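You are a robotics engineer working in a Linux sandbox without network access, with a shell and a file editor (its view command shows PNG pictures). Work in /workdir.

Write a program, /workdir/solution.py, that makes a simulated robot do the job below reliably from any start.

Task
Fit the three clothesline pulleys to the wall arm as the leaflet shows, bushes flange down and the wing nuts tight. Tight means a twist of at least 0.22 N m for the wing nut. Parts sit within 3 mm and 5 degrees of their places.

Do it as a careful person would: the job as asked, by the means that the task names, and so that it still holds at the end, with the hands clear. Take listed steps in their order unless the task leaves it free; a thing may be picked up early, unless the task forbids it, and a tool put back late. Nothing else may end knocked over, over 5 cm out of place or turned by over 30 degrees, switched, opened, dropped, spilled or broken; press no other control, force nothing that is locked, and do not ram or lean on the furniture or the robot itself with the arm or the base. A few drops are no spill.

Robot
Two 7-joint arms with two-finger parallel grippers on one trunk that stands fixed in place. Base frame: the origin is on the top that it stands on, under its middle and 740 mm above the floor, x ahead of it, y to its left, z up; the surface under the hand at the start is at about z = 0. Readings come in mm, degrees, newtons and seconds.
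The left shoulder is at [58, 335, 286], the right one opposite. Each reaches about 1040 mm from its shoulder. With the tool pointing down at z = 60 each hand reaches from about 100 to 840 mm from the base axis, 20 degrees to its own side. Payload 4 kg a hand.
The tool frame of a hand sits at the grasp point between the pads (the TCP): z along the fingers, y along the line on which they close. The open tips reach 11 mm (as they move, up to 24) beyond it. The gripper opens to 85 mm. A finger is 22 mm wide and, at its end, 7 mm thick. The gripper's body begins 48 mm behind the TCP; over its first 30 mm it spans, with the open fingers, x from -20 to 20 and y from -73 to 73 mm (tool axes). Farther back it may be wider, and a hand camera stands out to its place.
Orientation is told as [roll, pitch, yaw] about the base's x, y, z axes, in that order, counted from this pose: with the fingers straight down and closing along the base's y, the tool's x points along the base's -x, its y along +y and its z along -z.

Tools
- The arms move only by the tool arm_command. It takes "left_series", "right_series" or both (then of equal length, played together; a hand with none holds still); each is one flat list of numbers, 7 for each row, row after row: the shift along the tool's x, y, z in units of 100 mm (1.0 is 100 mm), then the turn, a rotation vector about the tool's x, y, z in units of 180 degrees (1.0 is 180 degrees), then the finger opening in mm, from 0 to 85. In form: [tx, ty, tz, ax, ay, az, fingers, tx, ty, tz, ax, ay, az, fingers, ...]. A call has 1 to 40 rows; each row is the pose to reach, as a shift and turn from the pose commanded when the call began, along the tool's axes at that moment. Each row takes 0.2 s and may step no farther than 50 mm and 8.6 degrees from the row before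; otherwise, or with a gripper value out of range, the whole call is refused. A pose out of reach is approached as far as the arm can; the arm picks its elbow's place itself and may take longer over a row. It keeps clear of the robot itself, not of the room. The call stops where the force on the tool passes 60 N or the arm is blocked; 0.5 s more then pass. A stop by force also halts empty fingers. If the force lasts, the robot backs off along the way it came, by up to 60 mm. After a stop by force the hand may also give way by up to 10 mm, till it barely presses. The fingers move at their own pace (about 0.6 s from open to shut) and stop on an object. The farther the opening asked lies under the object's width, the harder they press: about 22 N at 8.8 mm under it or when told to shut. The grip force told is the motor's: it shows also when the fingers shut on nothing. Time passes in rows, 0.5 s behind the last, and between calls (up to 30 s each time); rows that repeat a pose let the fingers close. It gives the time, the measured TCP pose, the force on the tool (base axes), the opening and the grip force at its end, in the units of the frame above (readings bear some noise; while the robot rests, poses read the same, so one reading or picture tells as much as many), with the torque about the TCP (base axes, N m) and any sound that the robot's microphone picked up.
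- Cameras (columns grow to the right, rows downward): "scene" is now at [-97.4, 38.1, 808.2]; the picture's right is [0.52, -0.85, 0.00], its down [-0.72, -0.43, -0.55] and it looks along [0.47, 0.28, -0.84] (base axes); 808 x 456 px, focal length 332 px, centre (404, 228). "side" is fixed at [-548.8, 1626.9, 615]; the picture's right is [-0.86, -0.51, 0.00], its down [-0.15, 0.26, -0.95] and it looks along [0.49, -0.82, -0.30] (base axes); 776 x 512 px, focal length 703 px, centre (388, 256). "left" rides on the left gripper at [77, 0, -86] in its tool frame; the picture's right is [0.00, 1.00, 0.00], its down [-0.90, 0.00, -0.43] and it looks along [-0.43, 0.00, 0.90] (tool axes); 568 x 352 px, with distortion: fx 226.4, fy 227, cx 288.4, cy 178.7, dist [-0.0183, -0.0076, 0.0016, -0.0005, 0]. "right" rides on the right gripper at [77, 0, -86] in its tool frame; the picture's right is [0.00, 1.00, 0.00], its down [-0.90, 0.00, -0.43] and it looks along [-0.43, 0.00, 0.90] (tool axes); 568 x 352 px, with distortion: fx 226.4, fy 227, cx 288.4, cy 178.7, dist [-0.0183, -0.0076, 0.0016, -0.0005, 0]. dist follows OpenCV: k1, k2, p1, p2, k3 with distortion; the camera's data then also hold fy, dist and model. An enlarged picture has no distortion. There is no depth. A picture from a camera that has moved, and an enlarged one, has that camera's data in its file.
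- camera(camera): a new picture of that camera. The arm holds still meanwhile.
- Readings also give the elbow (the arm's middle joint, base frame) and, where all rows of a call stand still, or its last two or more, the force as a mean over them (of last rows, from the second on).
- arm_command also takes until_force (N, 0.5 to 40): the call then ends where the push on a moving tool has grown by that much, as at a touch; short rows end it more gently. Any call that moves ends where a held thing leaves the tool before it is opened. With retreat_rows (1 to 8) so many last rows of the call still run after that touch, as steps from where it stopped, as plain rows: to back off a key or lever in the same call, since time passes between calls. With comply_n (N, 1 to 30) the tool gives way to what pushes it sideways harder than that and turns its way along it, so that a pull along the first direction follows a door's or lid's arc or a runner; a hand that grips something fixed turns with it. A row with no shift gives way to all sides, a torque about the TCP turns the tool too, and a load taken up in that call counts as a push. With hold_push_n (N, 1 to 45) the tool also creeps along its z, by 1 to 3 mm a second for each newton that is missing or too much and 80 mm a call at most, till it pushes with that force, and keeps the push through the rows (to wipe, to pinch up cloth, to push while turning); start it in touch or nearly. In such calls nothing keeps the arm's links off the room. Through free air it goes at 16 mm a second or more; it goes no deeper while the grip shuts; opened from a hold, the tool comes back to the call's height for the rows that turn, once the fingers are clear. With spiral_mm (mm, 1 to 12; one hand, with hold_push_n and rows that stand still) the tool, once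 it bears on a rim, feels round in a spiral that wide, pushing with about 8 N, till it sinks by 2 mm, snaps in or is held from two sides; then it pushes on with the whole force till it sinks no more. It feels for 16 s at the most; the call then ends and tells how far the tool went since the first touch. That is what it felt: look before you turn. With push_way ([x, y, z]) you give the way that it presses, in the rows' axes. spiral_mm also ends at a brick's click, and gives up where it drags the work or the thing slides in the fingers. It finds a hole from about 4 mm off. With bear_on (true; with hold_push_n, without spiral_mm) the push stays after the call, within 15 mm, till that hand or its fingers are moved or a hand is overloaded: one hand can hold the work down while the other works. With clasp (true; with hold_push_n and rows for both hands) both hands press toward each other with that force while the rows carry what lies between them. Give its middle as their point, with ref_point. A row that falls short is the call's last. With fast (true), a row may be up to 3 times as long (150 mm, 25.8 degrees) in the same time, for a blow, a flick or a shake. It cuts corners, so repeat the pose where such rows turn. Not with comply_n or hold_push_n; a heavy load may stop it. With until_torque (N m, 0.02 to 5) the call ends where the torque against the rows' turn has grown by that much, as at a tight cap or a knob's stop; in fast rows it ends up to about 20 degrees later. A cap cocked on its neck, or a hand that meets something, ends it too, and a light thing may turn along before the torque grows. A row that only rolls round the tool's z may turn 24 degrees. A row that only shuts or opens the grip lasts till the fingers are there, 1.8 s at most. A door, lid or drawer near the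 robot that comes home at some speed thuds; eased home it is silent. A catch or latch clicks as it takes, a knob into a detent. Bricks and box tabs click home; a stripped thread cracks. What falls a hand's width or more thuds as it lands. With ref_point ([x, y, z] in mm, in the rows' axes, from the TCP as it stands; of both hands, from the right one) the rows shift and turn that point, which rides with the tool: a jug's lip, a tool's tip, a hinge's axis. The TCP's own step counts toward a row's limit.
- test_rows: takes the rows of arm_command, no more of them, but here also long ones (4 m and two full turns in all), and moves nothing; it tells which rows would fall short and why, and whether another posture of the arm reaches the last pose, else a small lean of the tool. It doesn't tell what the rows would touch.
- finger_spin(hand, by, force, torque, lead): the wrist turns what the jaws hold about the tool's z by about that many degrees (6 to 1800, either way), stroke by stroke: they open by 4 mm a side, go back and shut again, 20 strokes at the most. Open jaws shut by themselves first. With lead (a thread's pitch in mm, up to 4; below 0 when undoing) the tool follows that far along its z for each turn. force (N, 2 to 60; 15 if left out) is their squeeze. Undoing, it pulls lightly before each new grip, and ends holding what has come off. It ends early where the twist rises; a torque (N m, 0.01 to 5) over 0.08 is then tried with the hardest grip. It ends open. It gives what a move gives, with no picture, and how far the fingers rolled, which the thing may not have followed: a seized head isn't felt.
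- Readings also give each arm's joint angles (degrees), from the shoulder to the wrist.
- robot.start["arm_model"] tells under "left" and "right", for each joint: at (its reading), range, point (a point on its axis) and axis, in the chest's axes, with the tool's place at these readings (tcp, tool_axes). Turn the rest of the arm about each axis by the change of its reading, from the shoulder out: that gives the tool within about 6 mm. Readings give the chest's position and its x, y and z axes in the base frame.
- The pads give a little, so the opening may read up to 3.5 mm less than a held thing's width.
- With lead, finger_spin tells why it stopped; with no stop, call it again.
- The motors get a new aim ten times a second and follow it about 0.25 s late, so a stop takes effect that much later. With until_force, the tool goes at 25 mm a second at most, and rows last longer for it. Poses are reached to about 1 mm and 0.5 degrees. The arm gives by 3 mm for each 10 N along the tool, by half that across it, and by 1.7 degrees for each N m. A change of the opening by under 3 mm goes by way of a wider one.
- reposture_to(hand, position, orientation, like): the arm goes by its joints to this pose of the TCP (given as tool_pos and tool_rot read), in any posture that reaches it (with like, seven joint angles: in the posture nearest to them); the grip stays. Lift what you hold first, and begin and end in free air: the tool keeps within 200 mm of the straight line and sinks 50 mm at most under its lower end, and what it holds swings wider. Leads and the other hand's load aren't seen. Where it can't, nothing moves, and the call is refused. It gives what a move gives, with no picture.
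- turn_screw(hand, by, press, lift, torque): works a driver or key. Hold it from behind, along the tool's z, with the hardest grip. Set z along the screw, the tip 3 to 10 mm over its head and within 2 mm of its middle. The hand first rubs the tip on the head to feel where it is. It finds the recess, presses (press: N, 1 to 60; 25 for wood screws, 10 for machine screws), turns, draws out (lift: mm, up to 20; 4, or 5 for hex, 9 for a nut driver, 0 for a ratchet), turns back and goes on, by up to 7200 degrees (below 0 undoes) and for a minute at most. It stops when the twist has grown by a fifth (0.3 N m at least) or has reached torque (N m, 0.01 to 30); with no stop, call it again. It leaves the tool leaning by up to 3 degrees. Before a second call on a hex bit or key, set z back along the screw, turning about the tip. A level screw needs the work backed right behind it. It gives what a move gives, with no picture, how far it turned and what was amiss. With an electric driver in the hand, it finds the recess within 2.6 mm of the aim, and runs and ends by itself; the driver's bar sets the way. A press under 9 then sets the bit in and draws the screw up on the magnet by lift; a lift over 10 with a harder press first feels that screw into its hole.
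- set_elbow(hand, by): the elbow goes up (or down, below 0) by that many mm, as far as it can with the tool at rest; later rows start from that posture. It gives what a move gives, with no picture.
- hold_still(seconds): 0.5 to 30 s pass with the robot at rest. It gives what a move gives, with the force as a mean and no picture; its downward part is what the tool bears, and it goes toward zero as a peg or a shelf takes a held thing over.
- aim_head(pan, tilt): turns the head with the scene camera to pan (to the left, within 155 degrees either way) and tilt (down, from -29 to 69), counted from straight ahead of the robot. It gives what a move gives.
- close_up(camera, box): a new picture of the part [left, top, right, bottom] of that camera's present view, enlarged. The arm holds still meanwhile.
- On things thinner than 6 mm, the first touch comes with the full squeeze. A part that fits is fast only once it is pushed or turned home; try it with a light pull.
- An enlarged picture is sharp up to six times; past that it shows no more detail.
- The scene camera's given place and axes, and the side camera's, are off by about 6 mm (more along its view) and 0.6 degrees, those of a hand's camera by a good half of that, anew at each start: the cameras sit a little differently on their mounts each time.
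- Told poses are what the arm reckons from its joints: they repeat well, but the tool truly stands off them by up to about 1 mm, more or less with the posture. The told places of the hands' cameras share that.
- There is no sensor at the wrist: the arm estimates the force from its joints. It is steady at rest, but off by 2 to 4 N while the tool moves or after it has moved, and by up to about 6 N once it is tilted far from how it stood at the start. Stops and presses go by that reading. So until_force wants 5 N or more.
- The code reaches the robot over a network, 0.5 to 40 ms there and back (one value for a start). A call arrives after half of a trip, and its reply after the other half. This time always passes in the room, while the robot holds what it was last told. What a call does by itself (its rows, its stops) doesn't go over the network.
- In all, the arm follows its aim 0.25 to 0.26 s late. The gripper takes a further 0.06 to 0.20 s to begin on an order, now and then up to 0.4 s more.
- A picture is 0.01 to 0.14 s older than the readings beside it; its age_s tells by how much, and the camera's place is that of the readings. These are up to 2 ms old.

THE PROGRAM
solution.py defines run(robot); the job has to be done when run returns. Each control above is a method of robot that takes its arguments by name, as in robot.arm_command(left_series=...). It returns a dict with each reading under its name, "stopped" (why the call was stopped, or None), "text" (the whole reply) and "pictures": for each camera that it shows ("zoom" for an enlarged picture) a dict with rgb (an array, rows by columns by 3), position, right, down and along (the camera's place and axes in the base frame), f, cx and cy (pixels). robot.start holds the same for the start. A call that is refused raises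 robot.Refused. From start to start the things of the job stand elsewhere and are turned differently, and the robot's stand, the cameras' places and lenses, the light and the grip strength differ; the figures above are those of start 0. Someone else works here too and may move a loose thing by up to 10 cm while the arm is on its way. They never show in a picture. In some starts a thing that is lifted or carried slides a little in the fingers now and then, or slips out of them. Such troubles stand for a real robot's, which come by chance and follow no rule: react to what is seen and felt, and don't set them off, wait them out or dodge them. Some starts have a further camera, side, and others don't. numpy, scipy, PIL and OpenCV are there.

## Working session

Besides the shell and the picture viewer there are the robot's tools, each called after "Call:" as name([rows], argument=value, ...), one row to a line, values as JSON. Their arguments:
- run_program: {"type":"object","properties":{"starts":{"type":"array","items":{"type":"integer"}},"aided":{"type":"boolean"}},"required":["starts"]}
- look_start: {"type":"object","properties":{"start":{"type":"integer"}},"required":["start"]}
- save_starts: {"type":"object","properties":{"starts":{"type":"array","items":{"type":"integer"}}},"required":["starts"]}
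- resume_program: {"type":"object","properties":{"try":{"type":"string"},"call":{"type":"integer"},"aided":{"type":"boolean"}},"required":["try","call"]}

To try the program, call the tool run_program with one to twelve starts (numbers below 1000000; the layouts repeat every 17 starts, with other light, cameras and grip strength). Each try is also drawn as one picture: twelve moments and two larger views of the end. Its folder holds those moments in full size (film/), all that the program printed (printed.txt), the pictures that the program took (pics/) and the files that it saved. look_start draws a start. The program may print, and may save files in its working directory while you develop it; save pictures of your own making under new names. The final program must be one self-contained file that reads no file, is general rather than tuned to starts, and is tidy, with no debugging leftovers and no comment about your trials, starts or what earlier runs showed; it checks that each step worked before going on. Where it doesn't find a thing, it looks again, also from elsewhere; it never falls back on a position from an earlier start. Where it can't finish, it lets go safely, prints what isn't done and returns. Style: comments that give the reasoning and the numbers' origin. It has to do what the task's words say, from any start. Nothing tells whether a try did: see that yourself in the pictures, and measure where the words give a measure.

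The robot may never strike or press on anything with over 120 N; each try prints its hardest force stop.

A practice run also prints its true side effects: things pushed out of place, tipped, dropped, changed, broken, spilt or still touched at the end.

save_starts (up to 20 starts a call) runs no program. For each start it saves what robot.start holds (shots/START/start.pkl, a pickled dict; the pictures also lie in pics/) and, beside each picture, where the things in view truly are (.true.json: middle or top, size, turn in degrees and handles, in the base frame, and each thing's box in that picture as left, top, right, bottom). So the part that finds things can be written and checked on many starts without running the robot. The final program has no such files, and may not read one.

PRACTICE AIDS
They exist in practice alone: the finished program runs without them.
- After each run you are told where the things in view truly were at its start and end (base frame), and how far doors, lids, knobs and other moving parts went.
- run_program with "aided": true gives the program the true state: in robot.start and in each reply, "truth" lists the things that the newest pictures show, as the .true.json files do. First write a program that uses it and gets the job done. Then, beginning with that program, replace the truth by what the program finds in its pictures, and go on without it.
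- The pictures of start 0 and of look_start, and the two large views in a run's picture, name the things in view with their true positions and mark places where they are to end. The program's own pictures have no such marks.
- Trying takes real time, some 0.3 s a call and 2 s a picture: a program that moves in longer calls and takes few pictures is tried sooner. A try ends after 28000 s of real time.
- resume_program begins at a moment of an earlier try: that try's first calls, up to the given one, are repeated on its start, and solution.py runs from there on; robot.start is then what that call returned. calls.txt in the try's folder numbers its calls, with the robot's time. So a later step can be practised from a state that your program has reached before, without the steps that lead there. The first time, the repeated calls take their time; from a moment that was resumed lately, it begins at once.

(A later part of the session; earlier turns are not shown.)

```bash
cd /workdir; wc -l src/*.py dev/*.py; cat src/0*.py src/10*.py src/20*.py
```

```text
   110 src/10_geometry.py
   136 src/20_shapes.py
   232 src/30_vision.py
   113 src/40_body.py
   205 src/50_world.py
   177 src/60_robot.py
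   226 src/70_moves.py
    85 src/75_finding.py
   219 src/80_survey.py
   316 src/90_job.py
    32 dev/aim.py
    10 dev/aim2.py
    54 dev/base0.py
    12 dev/dbg.py
    19 dev/det1.py
    29 dev/det2.py
    50 dev/det3.py
    30 dev/e1.py
    12 dev/e10.py
    28 dev/e2.py
    25 dev/e3.py
    17 dev/e4.py
    15 dev/e5.py
    13 dev/e6.py
     6 dev/e7.py
    17 dev/e8.py
    21 dev/e9.py
    43 dev/fake.py
    65 dev/geo.py
    57 dev/geo2.py
   101 dev/harness.py
    31 dev/ik1.py
    15 dev/ik2.py
    28 dev/lay.py
    18 dev/load.py
    10 dev/moves.py
    25 dev/scans.py
    26 dev/shapefit.py
    12 dev/sheet.py
    14 dev/t1.py
    50 dev/t10.py
    29 dev/t11.py
     9 dev/t12.py
    10 dev/t13.py
    26 dev/t14.py
    11 dev/t15.py
    16 dev/t2.py
     8 dev/t3.py
    19 dev/t4.py
    17 dev/t5.py
    12 dev/t6.py
    18 dev/t7.py
     7 dev/t8.py
    11 dev/t9.py
    59 dev/vis0.py
    54 dev/x0.py
    17 dev/x1.py
  3027 total
import itertools
from collections import namedtuple
from contextlib import suppress
from dataclasses import dataclass, replace
from functools import lru_cache

import cv2
import numpy as np
from scipy.optimize import least_squares, linear_sum_assignment
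from scipy.sparse.csgraph import dijkstra
from scipy.spatial.distance import cdist
from scipy.spatial.transform import Rotation

# ---------------------------------------------------------------------------
# Frames. A pose is a 4 x 4 matrix; lengths are in mm and angles in degrees.
# ---------------------------------------------------------------------------

X, Y, Z = np.eye(3)
FINGERS_DOWN = np.diag([-1.0, 1.0, -1.0])  # the tool's axes at roll = pitch = yaw = 0


def frame(position=(0, 0, 0), axes=None):
    pose = np.eye(4)
    pose[:3, 3] = position
    if axes is not None:
        pose[:3, :3] = axes
    return pose


def turn(vector):
    """The rotation matrix of a rotation vector."""
    return Rotation.from_rotvec(vector, degrees=True).as_matrix()


def turn_of(axes):
    """The rotation vector of a rotation matrix."""
    return Rotation.from_matrix(axes).as_rotvec(degrees=True)


def apply(pose, points):
    return np.asarray(points, float) @ pose[:3, :3].T + pose[:3, 3]


def inverse(pose):
    return frame(-pose[:3, :3].T @ pose[:3, 3], pose[:3, :3].T)


def shifted(pose, by):
    return frame(pose[:3, 3] + by, pose[:3, :3])


def upright(x, y, z=0.0, yaw=0.0):
    return frame((x, y, z), turn(yaw * Z))


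def turned_about(pose, pivot, vector):
    """The pose after a turn about an axis through the pivot."""
    rotation = turn(vector)
    return frame(pivot - rotation @ pivot, rotation) @ pose


def levelled(pose):
    """The pose with its z set upright by the shortest turn."""
    axis = unit(np.cross(pose[:3, 2], Z))
    return turned_about(pose, pose[:3, 3], axis * tilt(pose))


def tilt(pose):
    return angle_between(pose[:3, 2], Z)


def heading(vector):
    return np.degrees(np.arctan2(vector[1], vector[0]))


def angle_between(a, b):
    return np.degrees(np.arccos(np.clip(unit(a) @ unit(b), -1, 1)))


def wrapped(angle, period=360.0):
    return (angle + period / 2) % period - period / 2


def length(vectors):
    return np.linalg.norm(vectors, axis=-1)


def unit(vectors):
    return vectors / np.maximum(length(vectors)[..., None], 1e-9)


def apart(a, b):
    """The distance between two poses as seen from above."""
    return length(a[:2, 3] - b[:2, 3])


def span(half, step):
    """Steps from -half to half, with 0 among them."""
    count = int(round(half / step))
    return np.arange(-count, count + 1) * step


def grid(step, *half_vectors):
    """All vectors, step apart, within plus and minus each of the given ones."""
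    points = np.zeros((1, 3))
    for half in half_vectors:
        points = (points[:, None] + span(length(half), step)[:, None] * unit(half)).reshape(-1, 3)
    return points


# ---------------------------------------------------------------------------
# Solid models of the things, for fitting their edges to pictures.
# ---------------------------------------------------------------------------


def in_polygon(polygon, a, b):
    inside = np.zeros(a.shape, bool)
    for (a0, b0), (a1, b1) in zip(polygon, np.roll(polygon, -1, 0)):
        if b0 != b1:
            inside ^= ((b0 > b) != (b1 > b)) & (a < a0 + (b - b0) * (a1 - a0) / (b1 - b0))
    return inside


def line_points(start, end, spacing):
    """Points along a line and its direction at each."""
    count = max(1, int(length(end - start) / spacing))
    share = (np.arange(count)[:, None] + 0.5) / count
    return start + (end - start) * share, np.tile(unit(end - start), (count, 1))


class Turned:
    """A body turned about z, from its (radius, height) profile, outer side rising."""

    def __init__(self, profile, spacing=1.0):
        self.profile = np.array(profile, float)
        self.spacing = spacing
        self.corners = np.array([turn(angle * Z) @ (r, 0, z) for r, z in profile for angle in range(0, 360, 15)])

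    def contains(self, points):
        return in_polygon(self.profile, length(points[..., :2]), points[..., 2])

    def edges(self, eye):
        for (r, z), (next_r, next_z) in zip(self.profile, np.roll(self.profile, -1, 0)):
            angle = np.linspace(0, 2 * np.pi, int(2 * np.pi * r / self.spacing), endpoint=False)
            outward = np.c_[np.cos(angle), np.sin(angle), 0 * angle]
            yield outward * r + z * Z, np.cross(Z, outward)
            if next_z - z > 2:
                # The outline of a cone lies where its tangent plane holds the eye.
                cosine = (r + (next_r - r) * (eye[2] - z) / (next_z - z)) / length(eye[:2])
                if abs(cosine) < 1:
                    for side in (-1, 1):
                        way = turn((heading(eye) + side * np.degrees(np.arccos(cosine))) * Z) @ X
                        yield line_points(way * r + z * Z, way * next_r + next_z * Z, self.spacing)


class Slab:
    """A convex (y, z) outline drawn out along x, with its edges rounded by a radius."""

    def __init__(self, outline, x_range, rounding=0.0, spacing=1.0):
        self.outline = np.array(outline, float)
        self.x_range = x_range
        self.rounding = rounding
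        self.spacing = spacing
        corners = np.c_[np.zeros(len(outline)), self.outline]
        sides = list(zip(corners, np.roll(corners, -1, 0)))
        normals = [unit(np.cross(b - a, X)) for a, b in sides]
        normals = [n * np.sign(n @ (a - corners.mean(0))) for n, (a, _) in zip(normals, sides)]
        low, high = x_range[0] * X, x_range[1] * X
        self.corners = np.vstack([corners + low, corners + high])
        self.creases = []  # the ends of each edge and the normals of its two faces
        for k, (a, b) in enumerate(sides):
            self.creases += [(a + low, b + low, normals[k], -X), (a + high, b + high, normals[k], X),
                             (a + low, a + high, normals[k], normals[k - 1])]

    def contains(self, points):
        # The core alone counts, or the slab would hide its own rounded outline.
        margin = self.rounding / 2
        inside = (points[..., 0] > self.x_range[0] + margin) & (points[..., 0] < self.x_range[1] - margin)
        for start, _, normal, _ in self.creases[::3]:
            inside &= (points - start) @ normal < -margin
        return inside

    def edges(self, eye):
        for start, end, first, second in self.creases:
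            sight = eye - (start + end) / 2
            faces_seen = int(sight @ first > 0) + int(sight @ second > 0)
            # A rounded edge is sharp in a picture only where it is the outline.
            if faces_seen == 1 or (faces_seen == 2 and not self.rounding):
                outward = unit(np.cross(end - start, sight))
                outward *= np.sign(outward @ (first + second))
                inset = self.rounding * (outward - (first + second) / (1 + first @ second))
                trim = unit(end - start) * self.rounding
                yield line_points(start + trim + inset, end - trim + inset, self.spacing)


def block(x_range, y_range, z_range, **options):
    (y0, y1), (z0, z1) = y_range, z_range
    return Slab([(y0, z0), (y1, z0), (y1, z1), (y0, z1)], x_range, **options)


class Shape:
    """Solids that make up one thing, each of them hiding the others' edges."""

    def __init__(self, *solids, bore=0.0):
        self.solids = solids
        self.bore = bore  # the radius of a hole along z through all of them
        self.corners = np.vstack([solid.corners for solid in solids])
        self.radius = length(self.corners[:, :2]).max()

    def hides(self, points, eye):
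        # Sight lines are sampled finely next to the point and coarsely farther off.
        line = points[:, None] + unit(eye - points)[:, None] * np.geomspace(0.5, 110, 64)[:, None]
        solid = np.any([solid.contains(line) for solid in self.solids], 0)
        return (solid & (length(line[..., :2]) >= self.bore)).any(1)

    def edges(self, eye):
        pieces = [piece for solid in self.solids for piece in solid.edges(eye)]
        points, tangents = (np.vstack(column) for column in zip(*pieces))
        seen = ~self.hides(points, eye)
        return points[seen], tangents[seen]


# All sizes below were measured on enlarged pictures of the things. Each part's frame has
# its origin under its bore and z along the bore; a guard's legs and a nut's wings lie along y.
BUSH = Shape(Turned([(4.4, 0), (12, 0), (12, 3), (7.5, 3), (7.5, 23), (6.5, 24), (4.4, 24)]))
SHEAVE = Shape(Turned([(7.9, 1.2), (9.1, 0), (24, 0), (24, 4), (19, 9), (24, 14), (24, 18),
                       (9.1, 18), (7.9, 16.8)], spacing=1.5))
GUARD = Shape(block((-13.9, 13.9), (-31, 31), (31.4, 36)),
              block((-13.6, 13.6), (-31.2, -27.7), (0, 34), rounding=1.0),
              block((-13.6, 13.6), (27.7, 31.2), (0, 34), rounding=1.0),
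              Turned([(4.77, 36)], spacing=0.4), Turned([(4.77, 31.4)], spacing=0.4), bore=4.77)
WING = [(6, 10.9), (7, 3), (12.7, 3.6), (20.4, 13.9), (19.9, 17.9), (18.6, 21.3), (12.2, 21.1)]
NUT = Shape(Turned([(4.3, 0), (9.55, 0), (7.86, 11), (4.3, 11)], spacing=0.6),
            Slab(WING, (-2, 2), rounding=0.7),
            Slab([(-y, z) for y, z in WING], (-2, 2), rounding=0.7))

# The wall arm's frame lies on the table under the middle stud, x away from the wall plate.
STUD_X = (-105.0, 0.0, 105.0)
DECK_Z, STUD_TOP_Z = 16.0, 55.0
WALL_ARM = Shape(block((-180, 140), (-27, 27), (0, DECK_Z), spacing=4),
                 block((-185, -180), (-45, 45), (0, 80), spacing=4))
# A stud is plain up to z = 39.5 and bright above, where its thread is.
STUD = Shape(Turned([(0, DECK_Z), (3.9, DECK_Z), (3.9, 39.5), (3.9, 53.5), (2.8, STUD_TOP_Z),
                     (0, STUD_TOP_Z)], spacing=0.6))

cat: 'src/0*.py': No such file or directory
```

```bash
cd /workdir; cat src/30*.py src/40*.py
```

```text
# ---------------------------------------------------------------------------
# Fitting a model to a picture: a coarse search on a grid, then least squares.
# ---------------------------------------------------------------------------


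class Sight:
    """What a camera takes in from a pose (x right, y down, z along the view)."""

    def __init__(self, pose, f, centre, size):
        self.pose, self.f, self.centre, self.size = pose, f, centre, size
        self.eye = pose[:3, 3]
        self.blocked = np.zeros(size[::-1], np.uint8)

    def depth(self, points):
        return (points - self.eye) @ self.pose[:3, 2]

    def pixels_per_mm(self, points):
        return self.f / np.maximum(self.depth(points), 1.0)

    def project(self, points):
        return (points - self.eye) @ self.pose[:3, :2] * self.pixels_per_mm(points)[..., None] + self.centre

    def on_level(self, pixels, z):
        """Where the sight lines of these pixels come down to the height z."""
        local = (np.asarray(pixels, float) - self.centre) / self.f
        rays = local @ self.pose[:3, :2].T + self.pose[:3, 2]
        return self.eye + rays * (z - self.eye[2]) / np.minimum(rays[..., 2:], -1e-3)

    def shows(self, pixels, margin=0.0):
        return np.all((pixels >= margin) & (pixels <= self.size - 1 - margin), -1)

    def sees(self, points, margin=0.0):
        """Whether the points, and margin mm round them, are in the picture and not blocked."""
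        free = cv2.distanceTransform(np.pad(1 - self.blocked, 1), cv2.DIST_L2, 3)
        column, row = np.clip(self.project(points).round() + 1, 0, self.size + 1).astype(int).T
        return free[row, column].T > margin * self.pixels_per_mm(points)

    def block(self, points):
        """Marks what the hull of these points covers as not to be looked at."""
        ahead = points[self.depth(points) > 10]
        if len(ahead) > 2:
            cv2.fillConvexPoly(self.blocked, cv2.convexHull(self.project(ahead).round().astype(np.int32)), 1)

    def block_balls(self, balls, margin):
        # The balls' outlines are widened by a sixth, to fill the notches between them.
        balls = balls[length(balls[:, :3] - self.eye) > 1.5 * balls[:, 3]]
        rays = unit(balls[:, None, :3] - self.eye)
        across = unit(np.cross(rays, self.pose[:3, 1]))
        angles = np.linspace(0, 2 * np.pi, 12, endpoint=False)[:, None]
        rings = across * np.cos(angles) + np.cross(rays, across) * np.sin(angles)
        for outline in balls[:, None, :3] + rings * (balls[:, None, 3:] * 7 / 6 + margin):
            self.block(outline)


class View(Sight):
    """An undistorted picture. mounting is the camera's true pose, seen from its told one."""

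    def __init__(self, picture, mounting=np.eye(4)):
        self.rgb = picture["rgb"]
        axes = np.c_[picture["right"], picture["down"], picture["along"]]
        self.told = frame(picture["position"], Rotation.from_matrix(axes).as_matrix())
        centre = np.array([picture["cx"], picture["cy"]]) - 0.5  # as an array index
        super().__init__(self.told @ mounting, picture["f"], centre, np.array(self.rgb.shape[1::-1]))
        # The root evens out the strength of edges between light and shade.
        self.tone = 16 * np.sqrt(self.rgb.astype(np.float32) + 8)
        self.smooth = cv2.GaussianBlur(self.tone, (0, 0), 1.0)
        self.fields = {}

    def levels(self):
        """The logarithms of red, green and blue: shade and colour cast only add to these."""
        return np.log(cv2.GaussianBlur(self.rgb.astype(np.float32), (0, 0), 0.8) + 8)

    def sample(self, image, points):
        """The image's values at rows of points; NaN where these are not seen."""
        image = np.where(self.blocked, np.nan, image).astype(np.float32)
        return cv2.remap(image, self.project(points).astype(np.float32), None, cv2.INTER_LINEAR, borderValue=np.nan)

    def normals(self, points, tangents):
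        """The pixels of edge points and the normals of their edges in the picture."""
        pixels = self.project(points)
        along = unit(self.project(points + 0.1 * tangents) - pixels)
        return pixels, np.stack([-along[..., 1], along[..., 0]], -1)

    def edge_field(self, coarseness):
        """The way edges run at each pixel, as cosine and sine of twice their normal's angle.

        Any clear edge counts about 1, so that glare and shadow weigh no more than a faint
        outline. The picture is shrunk by about the coarseness, which is returned as well.
        """
        shrink = 2 ** (max(0, round(2 * np.log2(coarseness))) / 2)
        if shrink not in self.fields:
            small = cv2.resize(self.tone, None, fx=1 / shrink, fy=1 / shrink, interpolation=cv2.INTER_AREA)
            small = cv2.GaussianBlur(small, (0, 0), 0.7)
            gx, gy = (cv2.Sobel(small, cv2.CV_32F, *order, scale=1 / 8) for order in ((1, 0), (0, 1)))
            xx, yy, xy = (gx * gx).sum(2), (gy * gy).sum(2), (gx * gy).sum(2)
            # 4 tone steps a pixel is a few times the cameras' grain.
            field = np.dstack([xx - yy, 2 * xy]) / (xx + yy + 4.0 ** 2)[..., None]
            self.fields[shrink] = np.pad(field, ((1, 1), (1, 1), (0, 0)))
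        return self.fields[shrink], shrink

    def support(self, points, tangents, shifts, coarseness):
        """How well the picture bears out these edges (0 to 1), for each shift of them."""
        field, shrink = self.edge_field(coarseness)
        _, normal = self.normals(points, tangents)
        wanted = np.c_[normal[:, 0] ** 2 - normal[:, 1] ** 2, 2 * normal[:, 0] * normal[:, 1]]
        pixels = (self.project(points + shifts[:, None]) + 0.5) / shrink + 0.5
        found = cv2.remap(field, pixels.astype(np.float32), None, cv2.INTER_LINEAR)
        return (found * wanted).sum(2).mean(1)

    def nearest_edges(self, pixels, normals, reach):
        """The offset along each normal to the likeliest edge, and how clear that is (0 to 1)."""
        offsets = span(reach + 1, 0.5)
        line = pixels[:, None] + normals[:, None] * offsets[:, None]
        beside = np.c_[-normals[:, 1], normals[:, 0]][:, None]
        tone = sum(cv2.remap(self.smooth, (line + k * beside).astype(np.float32), None, cv2.INTER_LINEAR)
                   for k in (-1.5, 0, 1.5)) / 3
        slope = length(tone[:, 2:] - tone[:, :-2])
        before, here, after = slope[:, :-2], slope[:, 1:-1], slope[:, 2:]
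        offsets = offsets[2:-2]
        clearness = here ** 2 / (here ** 2 + 5.0 ** 2) * ((here >= before) & (here >= after))
        best = np.arange(len(pixels)), (clearness * np.exp(-0.7 * (offsets / reach) ** 2)).argmax(1)
        bend = np.minimum(before[best] - 2 * here[best] + after[best], -1e-6)
        peak = offsets[best[1]] + 0.25 * np.clip((before[best] - after[best]) / bend, -1, 1)
        return peak, clearness[best] * self.shows(pixels, reach + 2)


def edges_in_view(view, shape, pose, screens=()):
    """The shape's edges (in its own frame) that none of the (shape, pose) screens hides."""
    points, tangents = shape.edges(apply(inverse(pose), view.eye))
    seen = view.sees(apply(pose, points))
    for screen, place in screens:
        back = inverse(place)
        seen &= ~screen.hides(apply(back @ pose, points), apply(back, view.eye))
    return points[seen], tangents[seen]


def search(view, shape, poses, shifts, step, screens=()):
    """Tries each pose at all shifts, which lie step apart; returns its best (support, pose), best first."""
    found = [(0.0, poses[len(poses) // 2])]
    for pose in poses:
        points, tangents = edges_in_view(view, shape, pose, screens)
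        if len(points) < 10:
            continue
        keep = slice(None, None, 1 + len(points) // 250)
        support = view.support(apply(pose, points[keep]), tangents[keep] @ pose[:3, :3].T, shifts,
                               0.6 * step * view.pixels_per_mm(pose[:3, 3]))
        found.append((support.max(), shifted(pose, shifts[support.argmax()])))
    return sorted(found, key=lambda entry: -entry[0])


def best_fit(fits):
    return max(fits, key=lambda entry: entry[0])


def refine(view, shape, pose, leeway, screens=(), axes=np.eye(3), reach=0.8):
    """Draws the shape's edges onto the picture's; returns (support, pose).

    leeway holds the expected errors of the given pose: three shifts and three turns in axes.
    reach is how far off (mm) an edge is first looked for.
    """
    def moved(change):
        return frame(pose[:3, 3] + axes @ change[:3], turn(axes @ change[3:]) @ pose[:3, :3])

    change = np.zeros(6)
    scale = view.pixels_per_mm(pose[:3, 3])
    for share in (1.0, 0.7, 0.5, 0.3, 0.2):
        pixel_reach = max(2.0, reach * scale * share)
        now = moved(change)
        points, tangents = edges_in_view(view, shape, now, screens)
        if len(points) < 10:
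            return 0.0, pose
        pixels, normals = view.normals(apply(now, points), tangents @ now[:3, :3].T)
        offsets, clearness = view.nearest_edges(pixels, normals, pixel_reach)
        targets = pixels + normals * offsets[:, None]

        def misses(trial):
            return ((view.project(apply(moved(trial), points)) - targets) * normals).sum(1)

        for _ in range(4):
            miss = misses(change)
            slopes = np.stack([(misses(change + 0.01 * k) - miss) / 0.01 for k in np.eye(6)], 1)
            # Neighbours err together, so all points count as 20 measurements of 0.3 pixels.
            weight = clearness / (1 + (3 * miss / pixel_reach) ** 2) * 20 / len(points) / 0.3 ** 2
            firmness = 1 / np.square(leeway)
            change = change - np.linalg.solve(slopes.T * weight @ slopes + np.diag(firmness),
                                              slopes.T @ (weight * miss) + firmness * change)
    now = moved(change)
    support = view.support(apply(now, points), tangents @ now[:3, :3].T, np.zeros((1, 3)), 0.2 * scale)
    return support[0], now


def locate(view, shape, pose, shifts, leeway, turns=(), screens=(), axes=np.eye(3)):
    """Finds the shape within plus and minus the shift and turn vectors; returns (support, pose)."""
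    step = max(length(shifts[0]) / 8, 1 / view.pixels_per_mm(pose[:3, 3]))
    for _ in range(2):
        turn_step = np.degrees(1.5 * step / shape.radius)
        poses = [turned_about(pose, pose[:3, 3], vector) for vector in grid(turn_step, *turns)]
        _, pose = search(view, shape, poses, grid(step, *shifts), step, screens)[0]
        shifts = [unit(half) * step for half in shifts]
        turns = [unit(half) * turn_step / 2.5 for half in turns]
        step /= 3
    return refine(view, shape, pose, leeway, screens, axes, reach=max(0.8, 6 * step))


def find_outline(view, image, outline, contrast, yaws, places, band):
    """Finds a flat outline within which the image is higher by about the contrast than outside.

    It is tried at all yaws and places, by points that lie band mm to either side of it.
    Returns (score from -1 to 1, pose).
    """
    sides = list(zip(outline, np.roll(outline, -1, 0)))
    spacing = sum(length(b - a) for a, b in sides) / 64
    points, tangents = (np.vstack(column) for column in zip(*[line_points(a, b, spacing) for a, b in sides]))
    outward = np.cross(tangents, unit(np.cross(outline[1] - outline[0], outline[2] - outline[1])))

    def best_of(yaws, places, band):
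        found = []
        for yaw in yaws:
            inner, outer = (view.sample(image, (points + side * band * outward) @ turn(yaw * Z).T + places[:, None])
                            for side in (-1, 1))
            scores = np.nansum(np.clip((inner - outer) / contrast, -1, 1), 1) / len(points)
            found.append((scores.max(), yaw, places[scores.argmax()]))
        return best_fit(found)

    score, yaw, place = best_of(yaws, places, band)
    for share in (1 / 2, 1 / 4):
        step, yaw_step = band * share / 2, (yaws[1] - yaws[0]) * share / 2
        score, yaw, place = best_of(yaw + span(6 * yaw_step, yaw_step), place + grid(step, 6 * step * X, 6 * step * Y),
                                    max(band * share, 2 / view.pixels_per_mm(place)))
    return score, upright(*place, yaw)


# ---------------------------------------------------------------------------
# The robot's body: joint angles for a pose, and the room that an arm takes up.
# ---------------------------------------------------------------------------

# From robot.start["arm_model"], without the joints' sideways offsets of about 10 mm. That is
# close enough to judge reach and clearance; the robot itself finds the exact angles.
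SHOULDERS = {"left": np.array([60.0, 330.0, 286.0]), "right": np.array([60.0, -330.0, 286.0])}
UPPER_ARM, FOREARM, WRIST_TO_TCP = 420.8, 314.3, 309.5
JOINT_SENSE = {"left": np.array([-1, 1, 1, 1, 1, 1, 1]), "right": np.array([1, 1, -1, 1, -1, 1, -1])}
# Well inside the joints' ranges, so that the small moves at a pose meet no limit.
JOINTS_LOW = np.array([-160, -100, -150, 22, -150, 12, -145])
JOINTS_HIGH = np.array([160, 100, 150, 142, 150, 110, 145])
PAD_HALF_WIDTH, FINGER_THICKNESS = 11.0, 7.0
FINGER_SPARE = 14.0  # the fingers open this much wider than what they take or leave
LINK_BALLS = 16  # so many of an arm's balls stand for its two long links; the hand's follow


def frames(positions, axes):
    poses = np.tile(np.eye(4), (len(positions), 1, 1))
    poses[:, :3, 3], poses[:, :3, :3] = positions, axes
    return poses


def swing(about_z, about_y):
    return Rotation.from_euler("ZY", np.c_[about_z, about_y], degrees=True).as_matrix()


def bearings(vectors):
    """The two angles of the swing that turns z onto each unit vector."""
    return heading(vectors.T), np.degrees(np.arccos(np.clip(vectors[:, 2], -1, 1)))


def arm_at(hand, joints):
    """The elbow's places and the tool's poses for rows of joint angles."""
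    angle = (joints * JOINT_SENSE[hand]).T
    upper = swing(angle[0], angle[1])
    fore = upper @ swing(angle[2], angle[3])
    tool = fore @ swing(angle[4], angle[5]) @ swing(angle[6] + 180, 0 * angle[6])
    elbows = SHOULDERS[hand] + UPPER_ARM * upper[:, :, 2]
    return elbows, frames(elbows + FOREARM * fore[:, :, 2] + WRIST_TO_TCP * tool[:, :, 2], tool)


def joints_for(hand, poses, swivel=0.0):
    """Joint angles for each tool pose, with the elbow swung by swivel from straight up."""
    reach = poses[:, :3, 3] - WRIST_TO_TCP * poses[:, :3, 2] - SHOULDERS[hand]
    distance, way = length(reach)[:, None], unit(reach)
    along = np.clip((UPPER_ARM ** 2 - FOREARM ** 2 + distance ** 2) / (2 * distance), -UPPER_ARM, UPPER_ARM)
    up = unit(Z - way * way[:, 2:])
    aside = np.cos(np.radians(swivel)) * up + np.sin(np.radians(swivel)) * np.cross(way, up)
    elbows = way * along + aside * np.sqrt(UPPER_ARM ** 2 - along ** 2)
    angles, axes = [], np.eye(3)[None]
    for link in (unit(elbows), unit(reach - elbows), poses[:, :3, 2]):
        angles += bearings((link[:, None] @ axes)[:, 0])
        if len(angles) == 2:
            # An elbow behind the shoulder leans back, rather than the arm turning round.
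            behind = (elbows[:, :2] * way[:, :2]).sum(1) < 0
            angles = [wrapped(angles[0] + 180 * behind), np.where(behind, -angles[1], angles[1])]
        axes = axes @ swing(*angles[-2:])
    angles.append(heading(-(poses[:, None, :3, 0] @ axes)[:, 0].T))
    return np.transpose(angles) * JOINT_SENSE[hand]


def in_range(joints):
    return np.all((joints >= JOINTS_LOW) & (joints <= JOINTS_HIGH), -1)


def tip_reach(opening):
    """How far the finger tips stand beyond the TCP: 11 mm when open, 24 when shut.

    Between these they move on the arc of their links, which are 57 mm long.
    """
    return 11 + (np.sqrt(57.15 ** 2 - (opening / 2 - 4.9) ** 2) - 43) * 13 / 14.1


def balls_along(start, end, radius):
    """Balls (x, y, z, radius) that fill a rod."""
    count = 2 + int(length(np.subtract(end, start)) / radius)
    return np.c_[np.linspace(start, end, count), np.full(count, radius)]


@lru_cache(64)
def hand_balls(opening):
    """The hand in its tool frame: the told sizes, and beyond them what the cameras show."""
    tip, gap = tip_reach(opening), opening / 2
    rods = [((0, 0, -85), (0, 0, -140), 40), ((0, 0, -170), (0, 0, -WRIST_TO_TCP), 48),
            ((76, 0, -92), (45, 0, -125), 24), ((-38, 0, -88), (-38, 0, -120), 22),
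            ((55, -28, -175), (55, 28, -175), 26)]
    for side in (-1, 1):
        rods += [((-7, side * (gap + 4), tip - z), (7, side * (gap + 4), tip - z), 4) for z in (4, 11)]
        rods += [((-5, side * (gap + 6), tip - z), (5, side * (gap + 6), tip - z), 7) for z in (21, 32)]
        rods += [((0, side * (gap + 12), tip - 48), (0, side * (36 + gap * 0.4), -72), 17)]
    return np.vstack([balls_along(*rod) for rod in rods])


def arm_balls(hand, elbows, poses, carried):
    """For each posture, the balls of both long links and those carried in the tool's frame."""
    share = np.linspace(0, 1, LINK_BALLS // 2)[:, None]
    wrists = poses[:, :3, 3] - WRIST_TO_TCP * poses[:, :3, 2]
    links = [a[:, None] + (b - a)[:, None] * share for a, b in ((SHOULDERS[hand][None], elbows), (elbows, wrists))]
    tool = carried[:, :3] @ poses[:, :3, :3].transpose(0, 2, 1) + poses[:, None, :3, 3]
    radii = np.r_[np.full(LINK_BALLS, 54.0), carried[:, 3]]
    return np.dstack([np.hstack(links + [tool]), np.tile(radii, (len(poses), 1))])


def pedestal_balls(hand):
    return balls_along(SHOULDERS[hand] * (1, 1, 0), SHOULDERS[hand], 52)


# The mast stands at the origin on a round foot with a bracket, and leans back to the head.
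MAST_BALLS = np.vstack([balls_along((0, 0, 0), (0, 0, 40), 56), balls_along((-100, 0, 85), (62, 0, 85), 32),
                        balls_along((-15, 0, 100), (-170, 0, 760), 28), [(-165, 0, 850, 100)]])
```

```bash
cd /workdir; cat src/50*.py src/60*.py
```

```text
# ---------------------------------------------------------------------------
# What is known of the things on the table, and how near the robot comes to them.
# ---------------------------------------------------------------------------


# A way to hold a part: its width across the pads, the points between them that they should
# cover, the turn of the line on which they close from the part's y, the turn about that line
# at which the part lies on its side, and the height in the part's frame that the tips stay above.
Hold = namedtuple("Hold", "width touch yaw side floor_z", defaults=(0, 90, -np.inf))


@dataclass(frozen=True, eq=False)
class Kind:
    name: str
    shape: Shape
    half: tuple      # the half sizes of its footprint along x and y, inside the rounding
    rounding: float
    height: float
    period: float    # the turn about its bore that leaves it the same; 0 if it is round
    seat_z: float    # the height of its base when it is fitted
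    holds: tuple     # the first is the usual one, the others serve where it lies awkwardly

    def yaws(self):
        """The turns about its bore that leave it the same."""
        return np.arange(0, 360, self.period or 15)

    def radius(self):
        return np.hypot(*self.half) + self.rounding

    def turns(self, angle):
        """The turn about the upright that a search has to cover."""
        return [angle * Z] if self.period else []

    def lying(self, axes, place=(0, 0)):
        """Its pose on the table with these axes, and with its middle over the place."""
        middle = axes[:2, 2] * self.height / 2
        return frame((*(place[:2] - middle), -(self.shape.corners @ axes[2]).min()), axes)

    def balls(self):
        radius = min(self.half) + self.rounding
        end = Y * (max(self.half) + self.rounding - radius)
        return np.vstack([balls_along(z * Z - end, z * Z + end, radius)
                          for z in (min(radius, self.height / 2), max(self.height - radius, self.height / 2))])

    def grip(self, hold, lean, ups=(Z,)):
        """The load of a hand that leans about its closing line; None if the pads would miss it.

        ups are the directions, in the part's frame, that point up where it is taken and left:
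        the finger tips keep 1.5 mm off the table there. Short of that the pads cover the
        hold's points as well as may be, with up to 6 mm to spare.
        """
        axes = turn(hold.yaw * Z) @ turn(lean * Y) @ FINGERS_DOWN
        offsets = grid(0.5, 14 * X, 20 * Z)
        tips = np.mean(hold.touch, 0) + offsets @ axes.T
        outside = (hold.width + FINGER_SPARE) / 2 + FINGER_THICKNESS
        corners = tips[:, None] + grid(1, X, Y) * (PAD_HALF_WIDTH, outside, 0) @ axes.T
        allowed = corners[..., 2].min(1) >= hold.floor_z
        for up in ups:
            allowed &= (corners @ up).min(1) >= (self.shape.corners @ up).min() + 1.5 - 1e-6
        x, _, z = np.moveaxis((hold.touch - tips[:, None]) @ axes, -1, 0)
        cover = np.clip(np.minimum(PAD_HALF_WIDTH - np.abs(x), -z), 0, 6).mean(1) * allowed
        best = np.argmax(cover - 0.02 * length(offsets))
        if cover[best] < 1.5:
            return None
        return Load(self, inverse(frame(tips[best] - tip_reach(hold.width) * axes[:, 2], axes)), hold.width)


def on_bore(*heights):
    return np.outer(heights, Z)


# The order is the leaflet's. The flange lies on the deck and the sheave on the flange (3 mm);
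# the guard's plate lies on the bush (24 mm) and the nut on that plate. A bush is held by its
# barrel or flange, a sheave by both rims, a guard by its legs or across its plate, and a nut
# by its wing tips or hub. Lying, the bush's flange and the nut's cone tip them beyond level.
BUSHES = Kind("bush", BUSH, (0, 0), 12, 24, 0, DECK_Z,
              (Hold(15, on_bore(13, 18, 23), side=103, floor_z=5), Hold(24, on_bore(1.5), side=103)))
SHEAVES = Kind("sheave", SHEAVE, (0, 0), 24, 18, 0, DECK_Z + 3, (Hold(48, on_bore(3, 16)),))
GUARDS = Kind("guard", GUARD, (14, 31.5), 0, 36, 180, DECK_Z + 24 - 31.4,
              (Hold(63, grid(8, 8 * X, 8 * Z) * (0.6, 1, 1) + 26 * Z), Hold(28, grid(5, 5 * Y) + 33 * Z, yaw=90)))
NUTS = Kind("wing nut", NUT, (0, 11), 10, 22, 180, DECK_Z + 24 + 4.6,
            (Hold(41, on_bore(14, 18), side=99), Hold(18, on_bore(4, 9), yaw=90, side=None)))
KINDS = (BUSHES, SHEAVES, GUARDS, NUTS)
NUT_START_Z = STUD_TOP_Z - 2.5  # where a nut comes to rest on the stud's chamfer
PITCH = 1.25                    # of the M8 studs

TABLE_HALF = (400, 700)
# The leaflet's board leans back by 145 mm over its height of 262 mm; its prop ends at 193 mm.
LEAFLET_HALF_WIDTH, LEAFLET_TOP, LEAFLET_DEPTH = 210, np.array([145.0, 0.0, 262.0]), 193
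# Nothing that lies on the table, wherever it may be put, is higher than the wall plate.
CLUTTER_Z = 82
# How far off a camera may place a thing, from its told errors and its distance to the table.
HEAD_ERROR, HAND_ERROR = 45.0, 10.0


@dataclass(eq=False)
class Part:
    kind: Kind
    pose: np.ndarray

    def middle(self):
        return apply(self.pose, Z * self.kind.height / 2)

    def stands(self):
        return tilt(self.pose) < 1

    def screen(self):
        return self.kind.shape, self.pose

    def solid(self):
        (x, y), kind = self.kind.half, self.kind
        return solid(self.pose, (-x, x), (-y, y), (0, kind.height), kind.rounding)


@dataclass(eq=False)
class Load(Part):
    """A part in a hand, with its pose in the tool's frame."""
    width: float  # across the pads

    def opening(self):
        return self.width + FINGER_SPARE


Solid = namedtuple("Solid", "pose half rounding")  # a box, widened all round its z by the rounding


def solid(pose, x_range, y_range, z_range, rounding=0.0):
    low, high = np.transpose([x_range, y_range, z_range])
    return Solid(pose @ frame((low + high) / 2), (high - low) / 2, rounding)


def points_in(box, margin=0.0):
    shares = np.array(list(itertools.product(np.linspace(-1, 1, 4), repeat=3)))
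    return apply(box.pose, shares * (box.half + (box.rounding, box.rounding, 0) + margin))


def gaps(balls, solids):
    """The distance from each ball to the nearest solid; below 0 where it is in one."""
    nearest = np.full(balls.shape[:-1], np.inf)
    for box in solids:
        x, y, z = np.moveaxis(np.abs(apply(inverse(box.pose), balls[..., :3])) - box.half, -1, 0)
        nearest = np.minimum(nearest, corner_gap(corner_gap(x, y) - box.rounding, z))
    return nearest - balls[..., 3]


def corner_gap(a, b):
    return np.hypot(np.maximum(a, 0), np.maximum(b, 0)) + np.minimum(np.maximum(a, b), 0)


def ball_gaps(balls, others):
    """The distance from each ball to the nearest of the other balls."""
    distances = cdist(balls[..., :3].reshape(-1, 3), others[:, :3]) - others[:, 3]
    return distances.min(1).reshape(balls.shape[:-1]) - balls[..., 3]


class World:
    def __init__(self):
        self.table = None     # its middle, with x toward the wall behind the leaflet
        self.leaflet = None   # the middle of its lower edge, with x toward its back
        self.wall_arm = None
        self.wall_arm_sure = False
        self.doubt = HEAD_ERROR  # how far off the leaflet may be
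        self.loose = []
        self.fitted = [[], [], []]  # the parts on each stud, with their poses in its frame

    def stud(self, index, z=0.0):
        return self.wall_arm @ frame((STUD_X[index], 0, z))

    def stack(self, index):
        return [Part(part.kind, self.stud(index) @ part.pose) for part in self.fitted[index]]

    def lacking(self, kind):
        return [index for index, parts in enumerate(self.fitted) if len(parts) <= KINDS.index(kind)]

    def of_kind(self, kind):
        return [part for part in self.loose if part.kind is kind]

    def misses(self, kind):
        return len(self.of_kind(kind)) < len(self.lacking(kind))

    def leaflet_solids(self, margin=0.0):
        wide = (-LEAFLET_HALF_WIDTH - margin, LEAFLET_HALF_WIDTH + margin)
        board = self.leaflet @ frame(axes=turn(Y * angle_between(LEAFLET_TOP, Z)))
        return [solid(board, (-margin, 20), wide, (-margin, length(LEAFLET_TOP) + margin)),
                solid(self.leaflet, (LEAFLET_TOP[0] / 2, LEAFLET_DEPTH + margin), wide, (0, LEAFLET_TOP[2] / 2))]

    def room_solids(self):
        """The leaflet, and the walls along the table's back and its right end."""
        far, (deep, wide) = 2000, np.subtract(TABLE_HALF, HEAD_ERROR)
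        return self.leaflet_solids(self.doubt) + [solid(self.table, (deep, far), (-far, far), (0, far)),
                                                  solid(self.table, (-far, far), (-far, -wide), (0, far))]

    def wall_arm_solids(self, but_stud=None):
        """The deck first, then all that rises above it."""
        solids = [solid(self.wall_arm, (-180, 140), (-27, 27), (0, DECK_Z)),
                  solid(self.wall_arm, (-185, -180), (-45, 45), (0, 80))]
        for index in set(range(3)) - {but_stud}:
            solids += [solid(self.stud(index), (0, 0), (0, 0), (0, STUD_TOP_Z), 4)]
            solids += [part.solid() for part in self.stack(index)]
        return solids

    def clutter_solids(self, but_part=None, but_stud=None):
        return self.wall_arm_solids(but_stud) + [part.solid() for part in self.loose if part is not but_part]


# ---------------------------------------------------------------------------
# The robot's controls: cameras and arms.
# ---------------------------------------------------------------------------


class Trouble(Exception):
    """A step did not work out. The job looks again and tries anew."""


class Link:
    """Passes calls on to the robot and keeps the newest of each reading."""

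    def __init__(self, robot):
        self.robot = robot
        self.readings = dict(robot.start)

    def call(self, control, **arguments):
        try:
            reply = getattr(self.robot, control)(**arguments)
        except self.robot.Refused as refusal:
            raise Trouble(f"{control} was refused: {refusal}") from refusal
        self.readings.update(reply)
        return reply


class HandCamera:
    """Takes enlarged pictures only, as these have no distortion."""

    def __init__(self, arm):
        self.arm = arm
        self.first = View(arm.link.robot.start["pictures"][arm.hand])
        self.on_hand = inverse(arm.pose()) @ self.first.told
        self.mounting = np.eye(4)
        self.calibrated = False

    def sight(self, tool_pose):
        return Sight(tool_pose @ self.on_hand @ self.mounting, self.first.f, self.first.centre, self.first.size)

    def cut(self, middle, zoom):
        """A picture of the view about this pixel. Beyond six times it would get no sharper."""
        self.arm.settle()
        extent = np.round(self.first.size / np.clip(zoom, 1, 6))
        low = np.clip(np.round(middle - extent / 2), 0, self.first.size - extent)
        reply = self.arm.link.call("close_up", camera=self.arm.hand, box=[int(v) for v in (*low, *(low + extent))])
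        return View(reply["pictures"]["zoom"], self.mounting)

    def whole(self):
        return self.cut(self.first.centre, 1)

    def around(self, point, radius):
        sight = self.sight(self.arm.pose())
        return self.cut(sight.project(point), sight.size[1] / (2 * radius * sight.pixels_per_mm(point)))


class Arm:
    def __init__(self, link, hand):
        self.link, self.hand = link, hand
        # Rows count from the pose last commanded, which the arm trails while it moves or presses.
        self.aim = self.pose()
        self.at_rest = True
        self.fingers = 85.0
        self.load = None
        self.camera = HandCamera(self)

    def reading(self, name):
        return np.array(self.link.readings[f"{self.hand}_{name}"], float)

    def pose(self):
        axes = Rotation.from_euler("xyz", self.reading("tool_rot"), degrees=True).as_matrix()
        return frame(self.reading("tool_pos"), axes @ FINGERS_DOWN)

    def joints(self):
        return self.reading("joint angles")

    def opening(self):
        return float(self.reading("opening"))

    def carried_balls(self):
        return carried_balls(self.opening(), self.load)

    def balls(self):
        links = arm_balls(self.hand, self.reading("elbow")[None], self.pose()[None], self.carried_balls())
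        return np.vstack([links[0], pedestal_balls(self.hand)])

    def held(self):
        """Its load, with its pose in the base frame."""
        return Part(self.load.kind, self.pose() @ self.load.pose)

    def finger_screen(self):
        """The fingers as a (shape, pose) that hides what lies behind them."""
        gap, tip = self.opening() / 2, tip_reach(self.opening())
        return Shape(*[block((-11.5, 11.5), sorted((side * (gap + 0.2), side * (gap + 9))), (tip - 60, tip + 0.5))
                       for side in (1, -1)]), self.pose()

    def settle(self):
        """Lets the arm come to rest, as a picture is a little older than the readings."""
        if not self.at_rest:
            self.link.call("hold_still", seconds=0.5)
            self.at_rest = True

    def has_lost_load(self):
        return self.load is not None and self.opening() < 3

    def conclude(self, reply, goal, by_touch=False):
        """Notes where a move has left the arm; tells whether it ended early."""
        stopped = bool(reply["stopped"])
        # The arm keeps within 1 mm and 0.5 degrees of its aim, and gives 3 mm for each 10 N.
        error = inverse(goal) @ self.pose()
        short = length(error[:3, 3]) > 8 or length(turn_of(error[:3, :3])) > 4
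        self.aim, self.at_rest = self.pose() if stopped or short else goal, False
        if self.has_lost_load():
            raise Trouble(f"the {self.load.kind.name} has left the {self.hand} hand")
        if (stopped and not by_touch) or (short and not stopped):
            raise Trouble(f"the {self.hand} arm did not get there: {reply['stopped'] or 'out of reach'}")
        return stopped

    def follow(self, poses, **feeling):
        """Runs a row for each pose; tells whether they ended early."""
        series = []
        for pose in poses:
            step = inverse(self.aim) @ pose
            series += [*step[:3, 3] / 100, *turn_of(step[:3, :3]) / 180, self.fingers]
        reply = self.link.call("arm_command", **{f"{self.hand}_series": [float(v) for v in series]}, **feeling)
        return self.conclude(reply, poses[-1], bool(feeling))

    def move(self, *goals, stride=20.0, **feeling):
        """Goes straight from goal to goal, by stride mm and 8 degrees a row at the most."""
        poses = [self.aim]
        for goal in goals:
            start = poses[-1]
            step = inverse(start) @ goal
            shift, vector = step[:3, 3], turn_of(step[:3, :3])
            count = 1 + int(max(length(shift) / stride, length(vector) / 8))
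            poses += [start @ frame(shift * k / count, turn(vector * k / count)) for k in range(1, count + 1)]
        return any(self.follow(poses[first:first + 40], **feeling) for first in range(1, len(poses), 40))

    def feel(self, *goals, stride=5.0):
        """Goes slowly; tells whether it touched something. The force reading errs by up to 4 N."""
        return self.move(*goals, stride=stride, until_force=9.0)

    def swing(self, pivot, angle):
        """Turns the hand about the upright through the pivot."""
        count = 1 + int(abs(angle) / 8)
        self.follow([turned_about(self.aim, pivot, Z * angle * k / count) for k in range(1, count + 1)])

    def roll(self, angle, **feeling):
        """Turns the hand about its own z; a positive angle tightens a nut."""
        # The last joint makes 70 degrees a second; beyond that the whole arm would swing along.
        count = 1 + int(abs(angle) / 12)
        return self.follow([self.aim @ upright(0, 0, 0, angle * k / count) for k in range(1, count + 1)], **feeling)

    def set_fingers(self, opening):
        opening = min(opening, 85.0)
        if opening != self.fingers:
            self.fingers = opening
            self.follow([self.aim])

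    def close_on(self, width):
        """Shuts the fingers; tells whether they hold that width. It reads up to 3.5 mm less."""
        self.set_fingers(0)
        return -4 < self.opening() - width < 2.5

    def reposture(self, goal, joints):
        angles = Rotation.from_matrix(goal[:3, :3] @ FINGERS_DOWN).as_euler("xyz", degrees=True)
        reply = self.link.call("reposture_to", hand=self.hand, position=goal[:3, 3].tolist(),
                               orientation=angles.tolist(), like=joints.tolist())
        self.conclude(reply, goal)


def carried_balls(opening, load):
    """The balls of a hand and of the part that it holds, in the tool's frame."""
    if not load:
        return hand_balls(opening)
    held = load.kind.balls()
    return np.vstack([hand_balls(opening), np.c_[apply(load.pose, held[:, :3]), held[:, 3]]])
```

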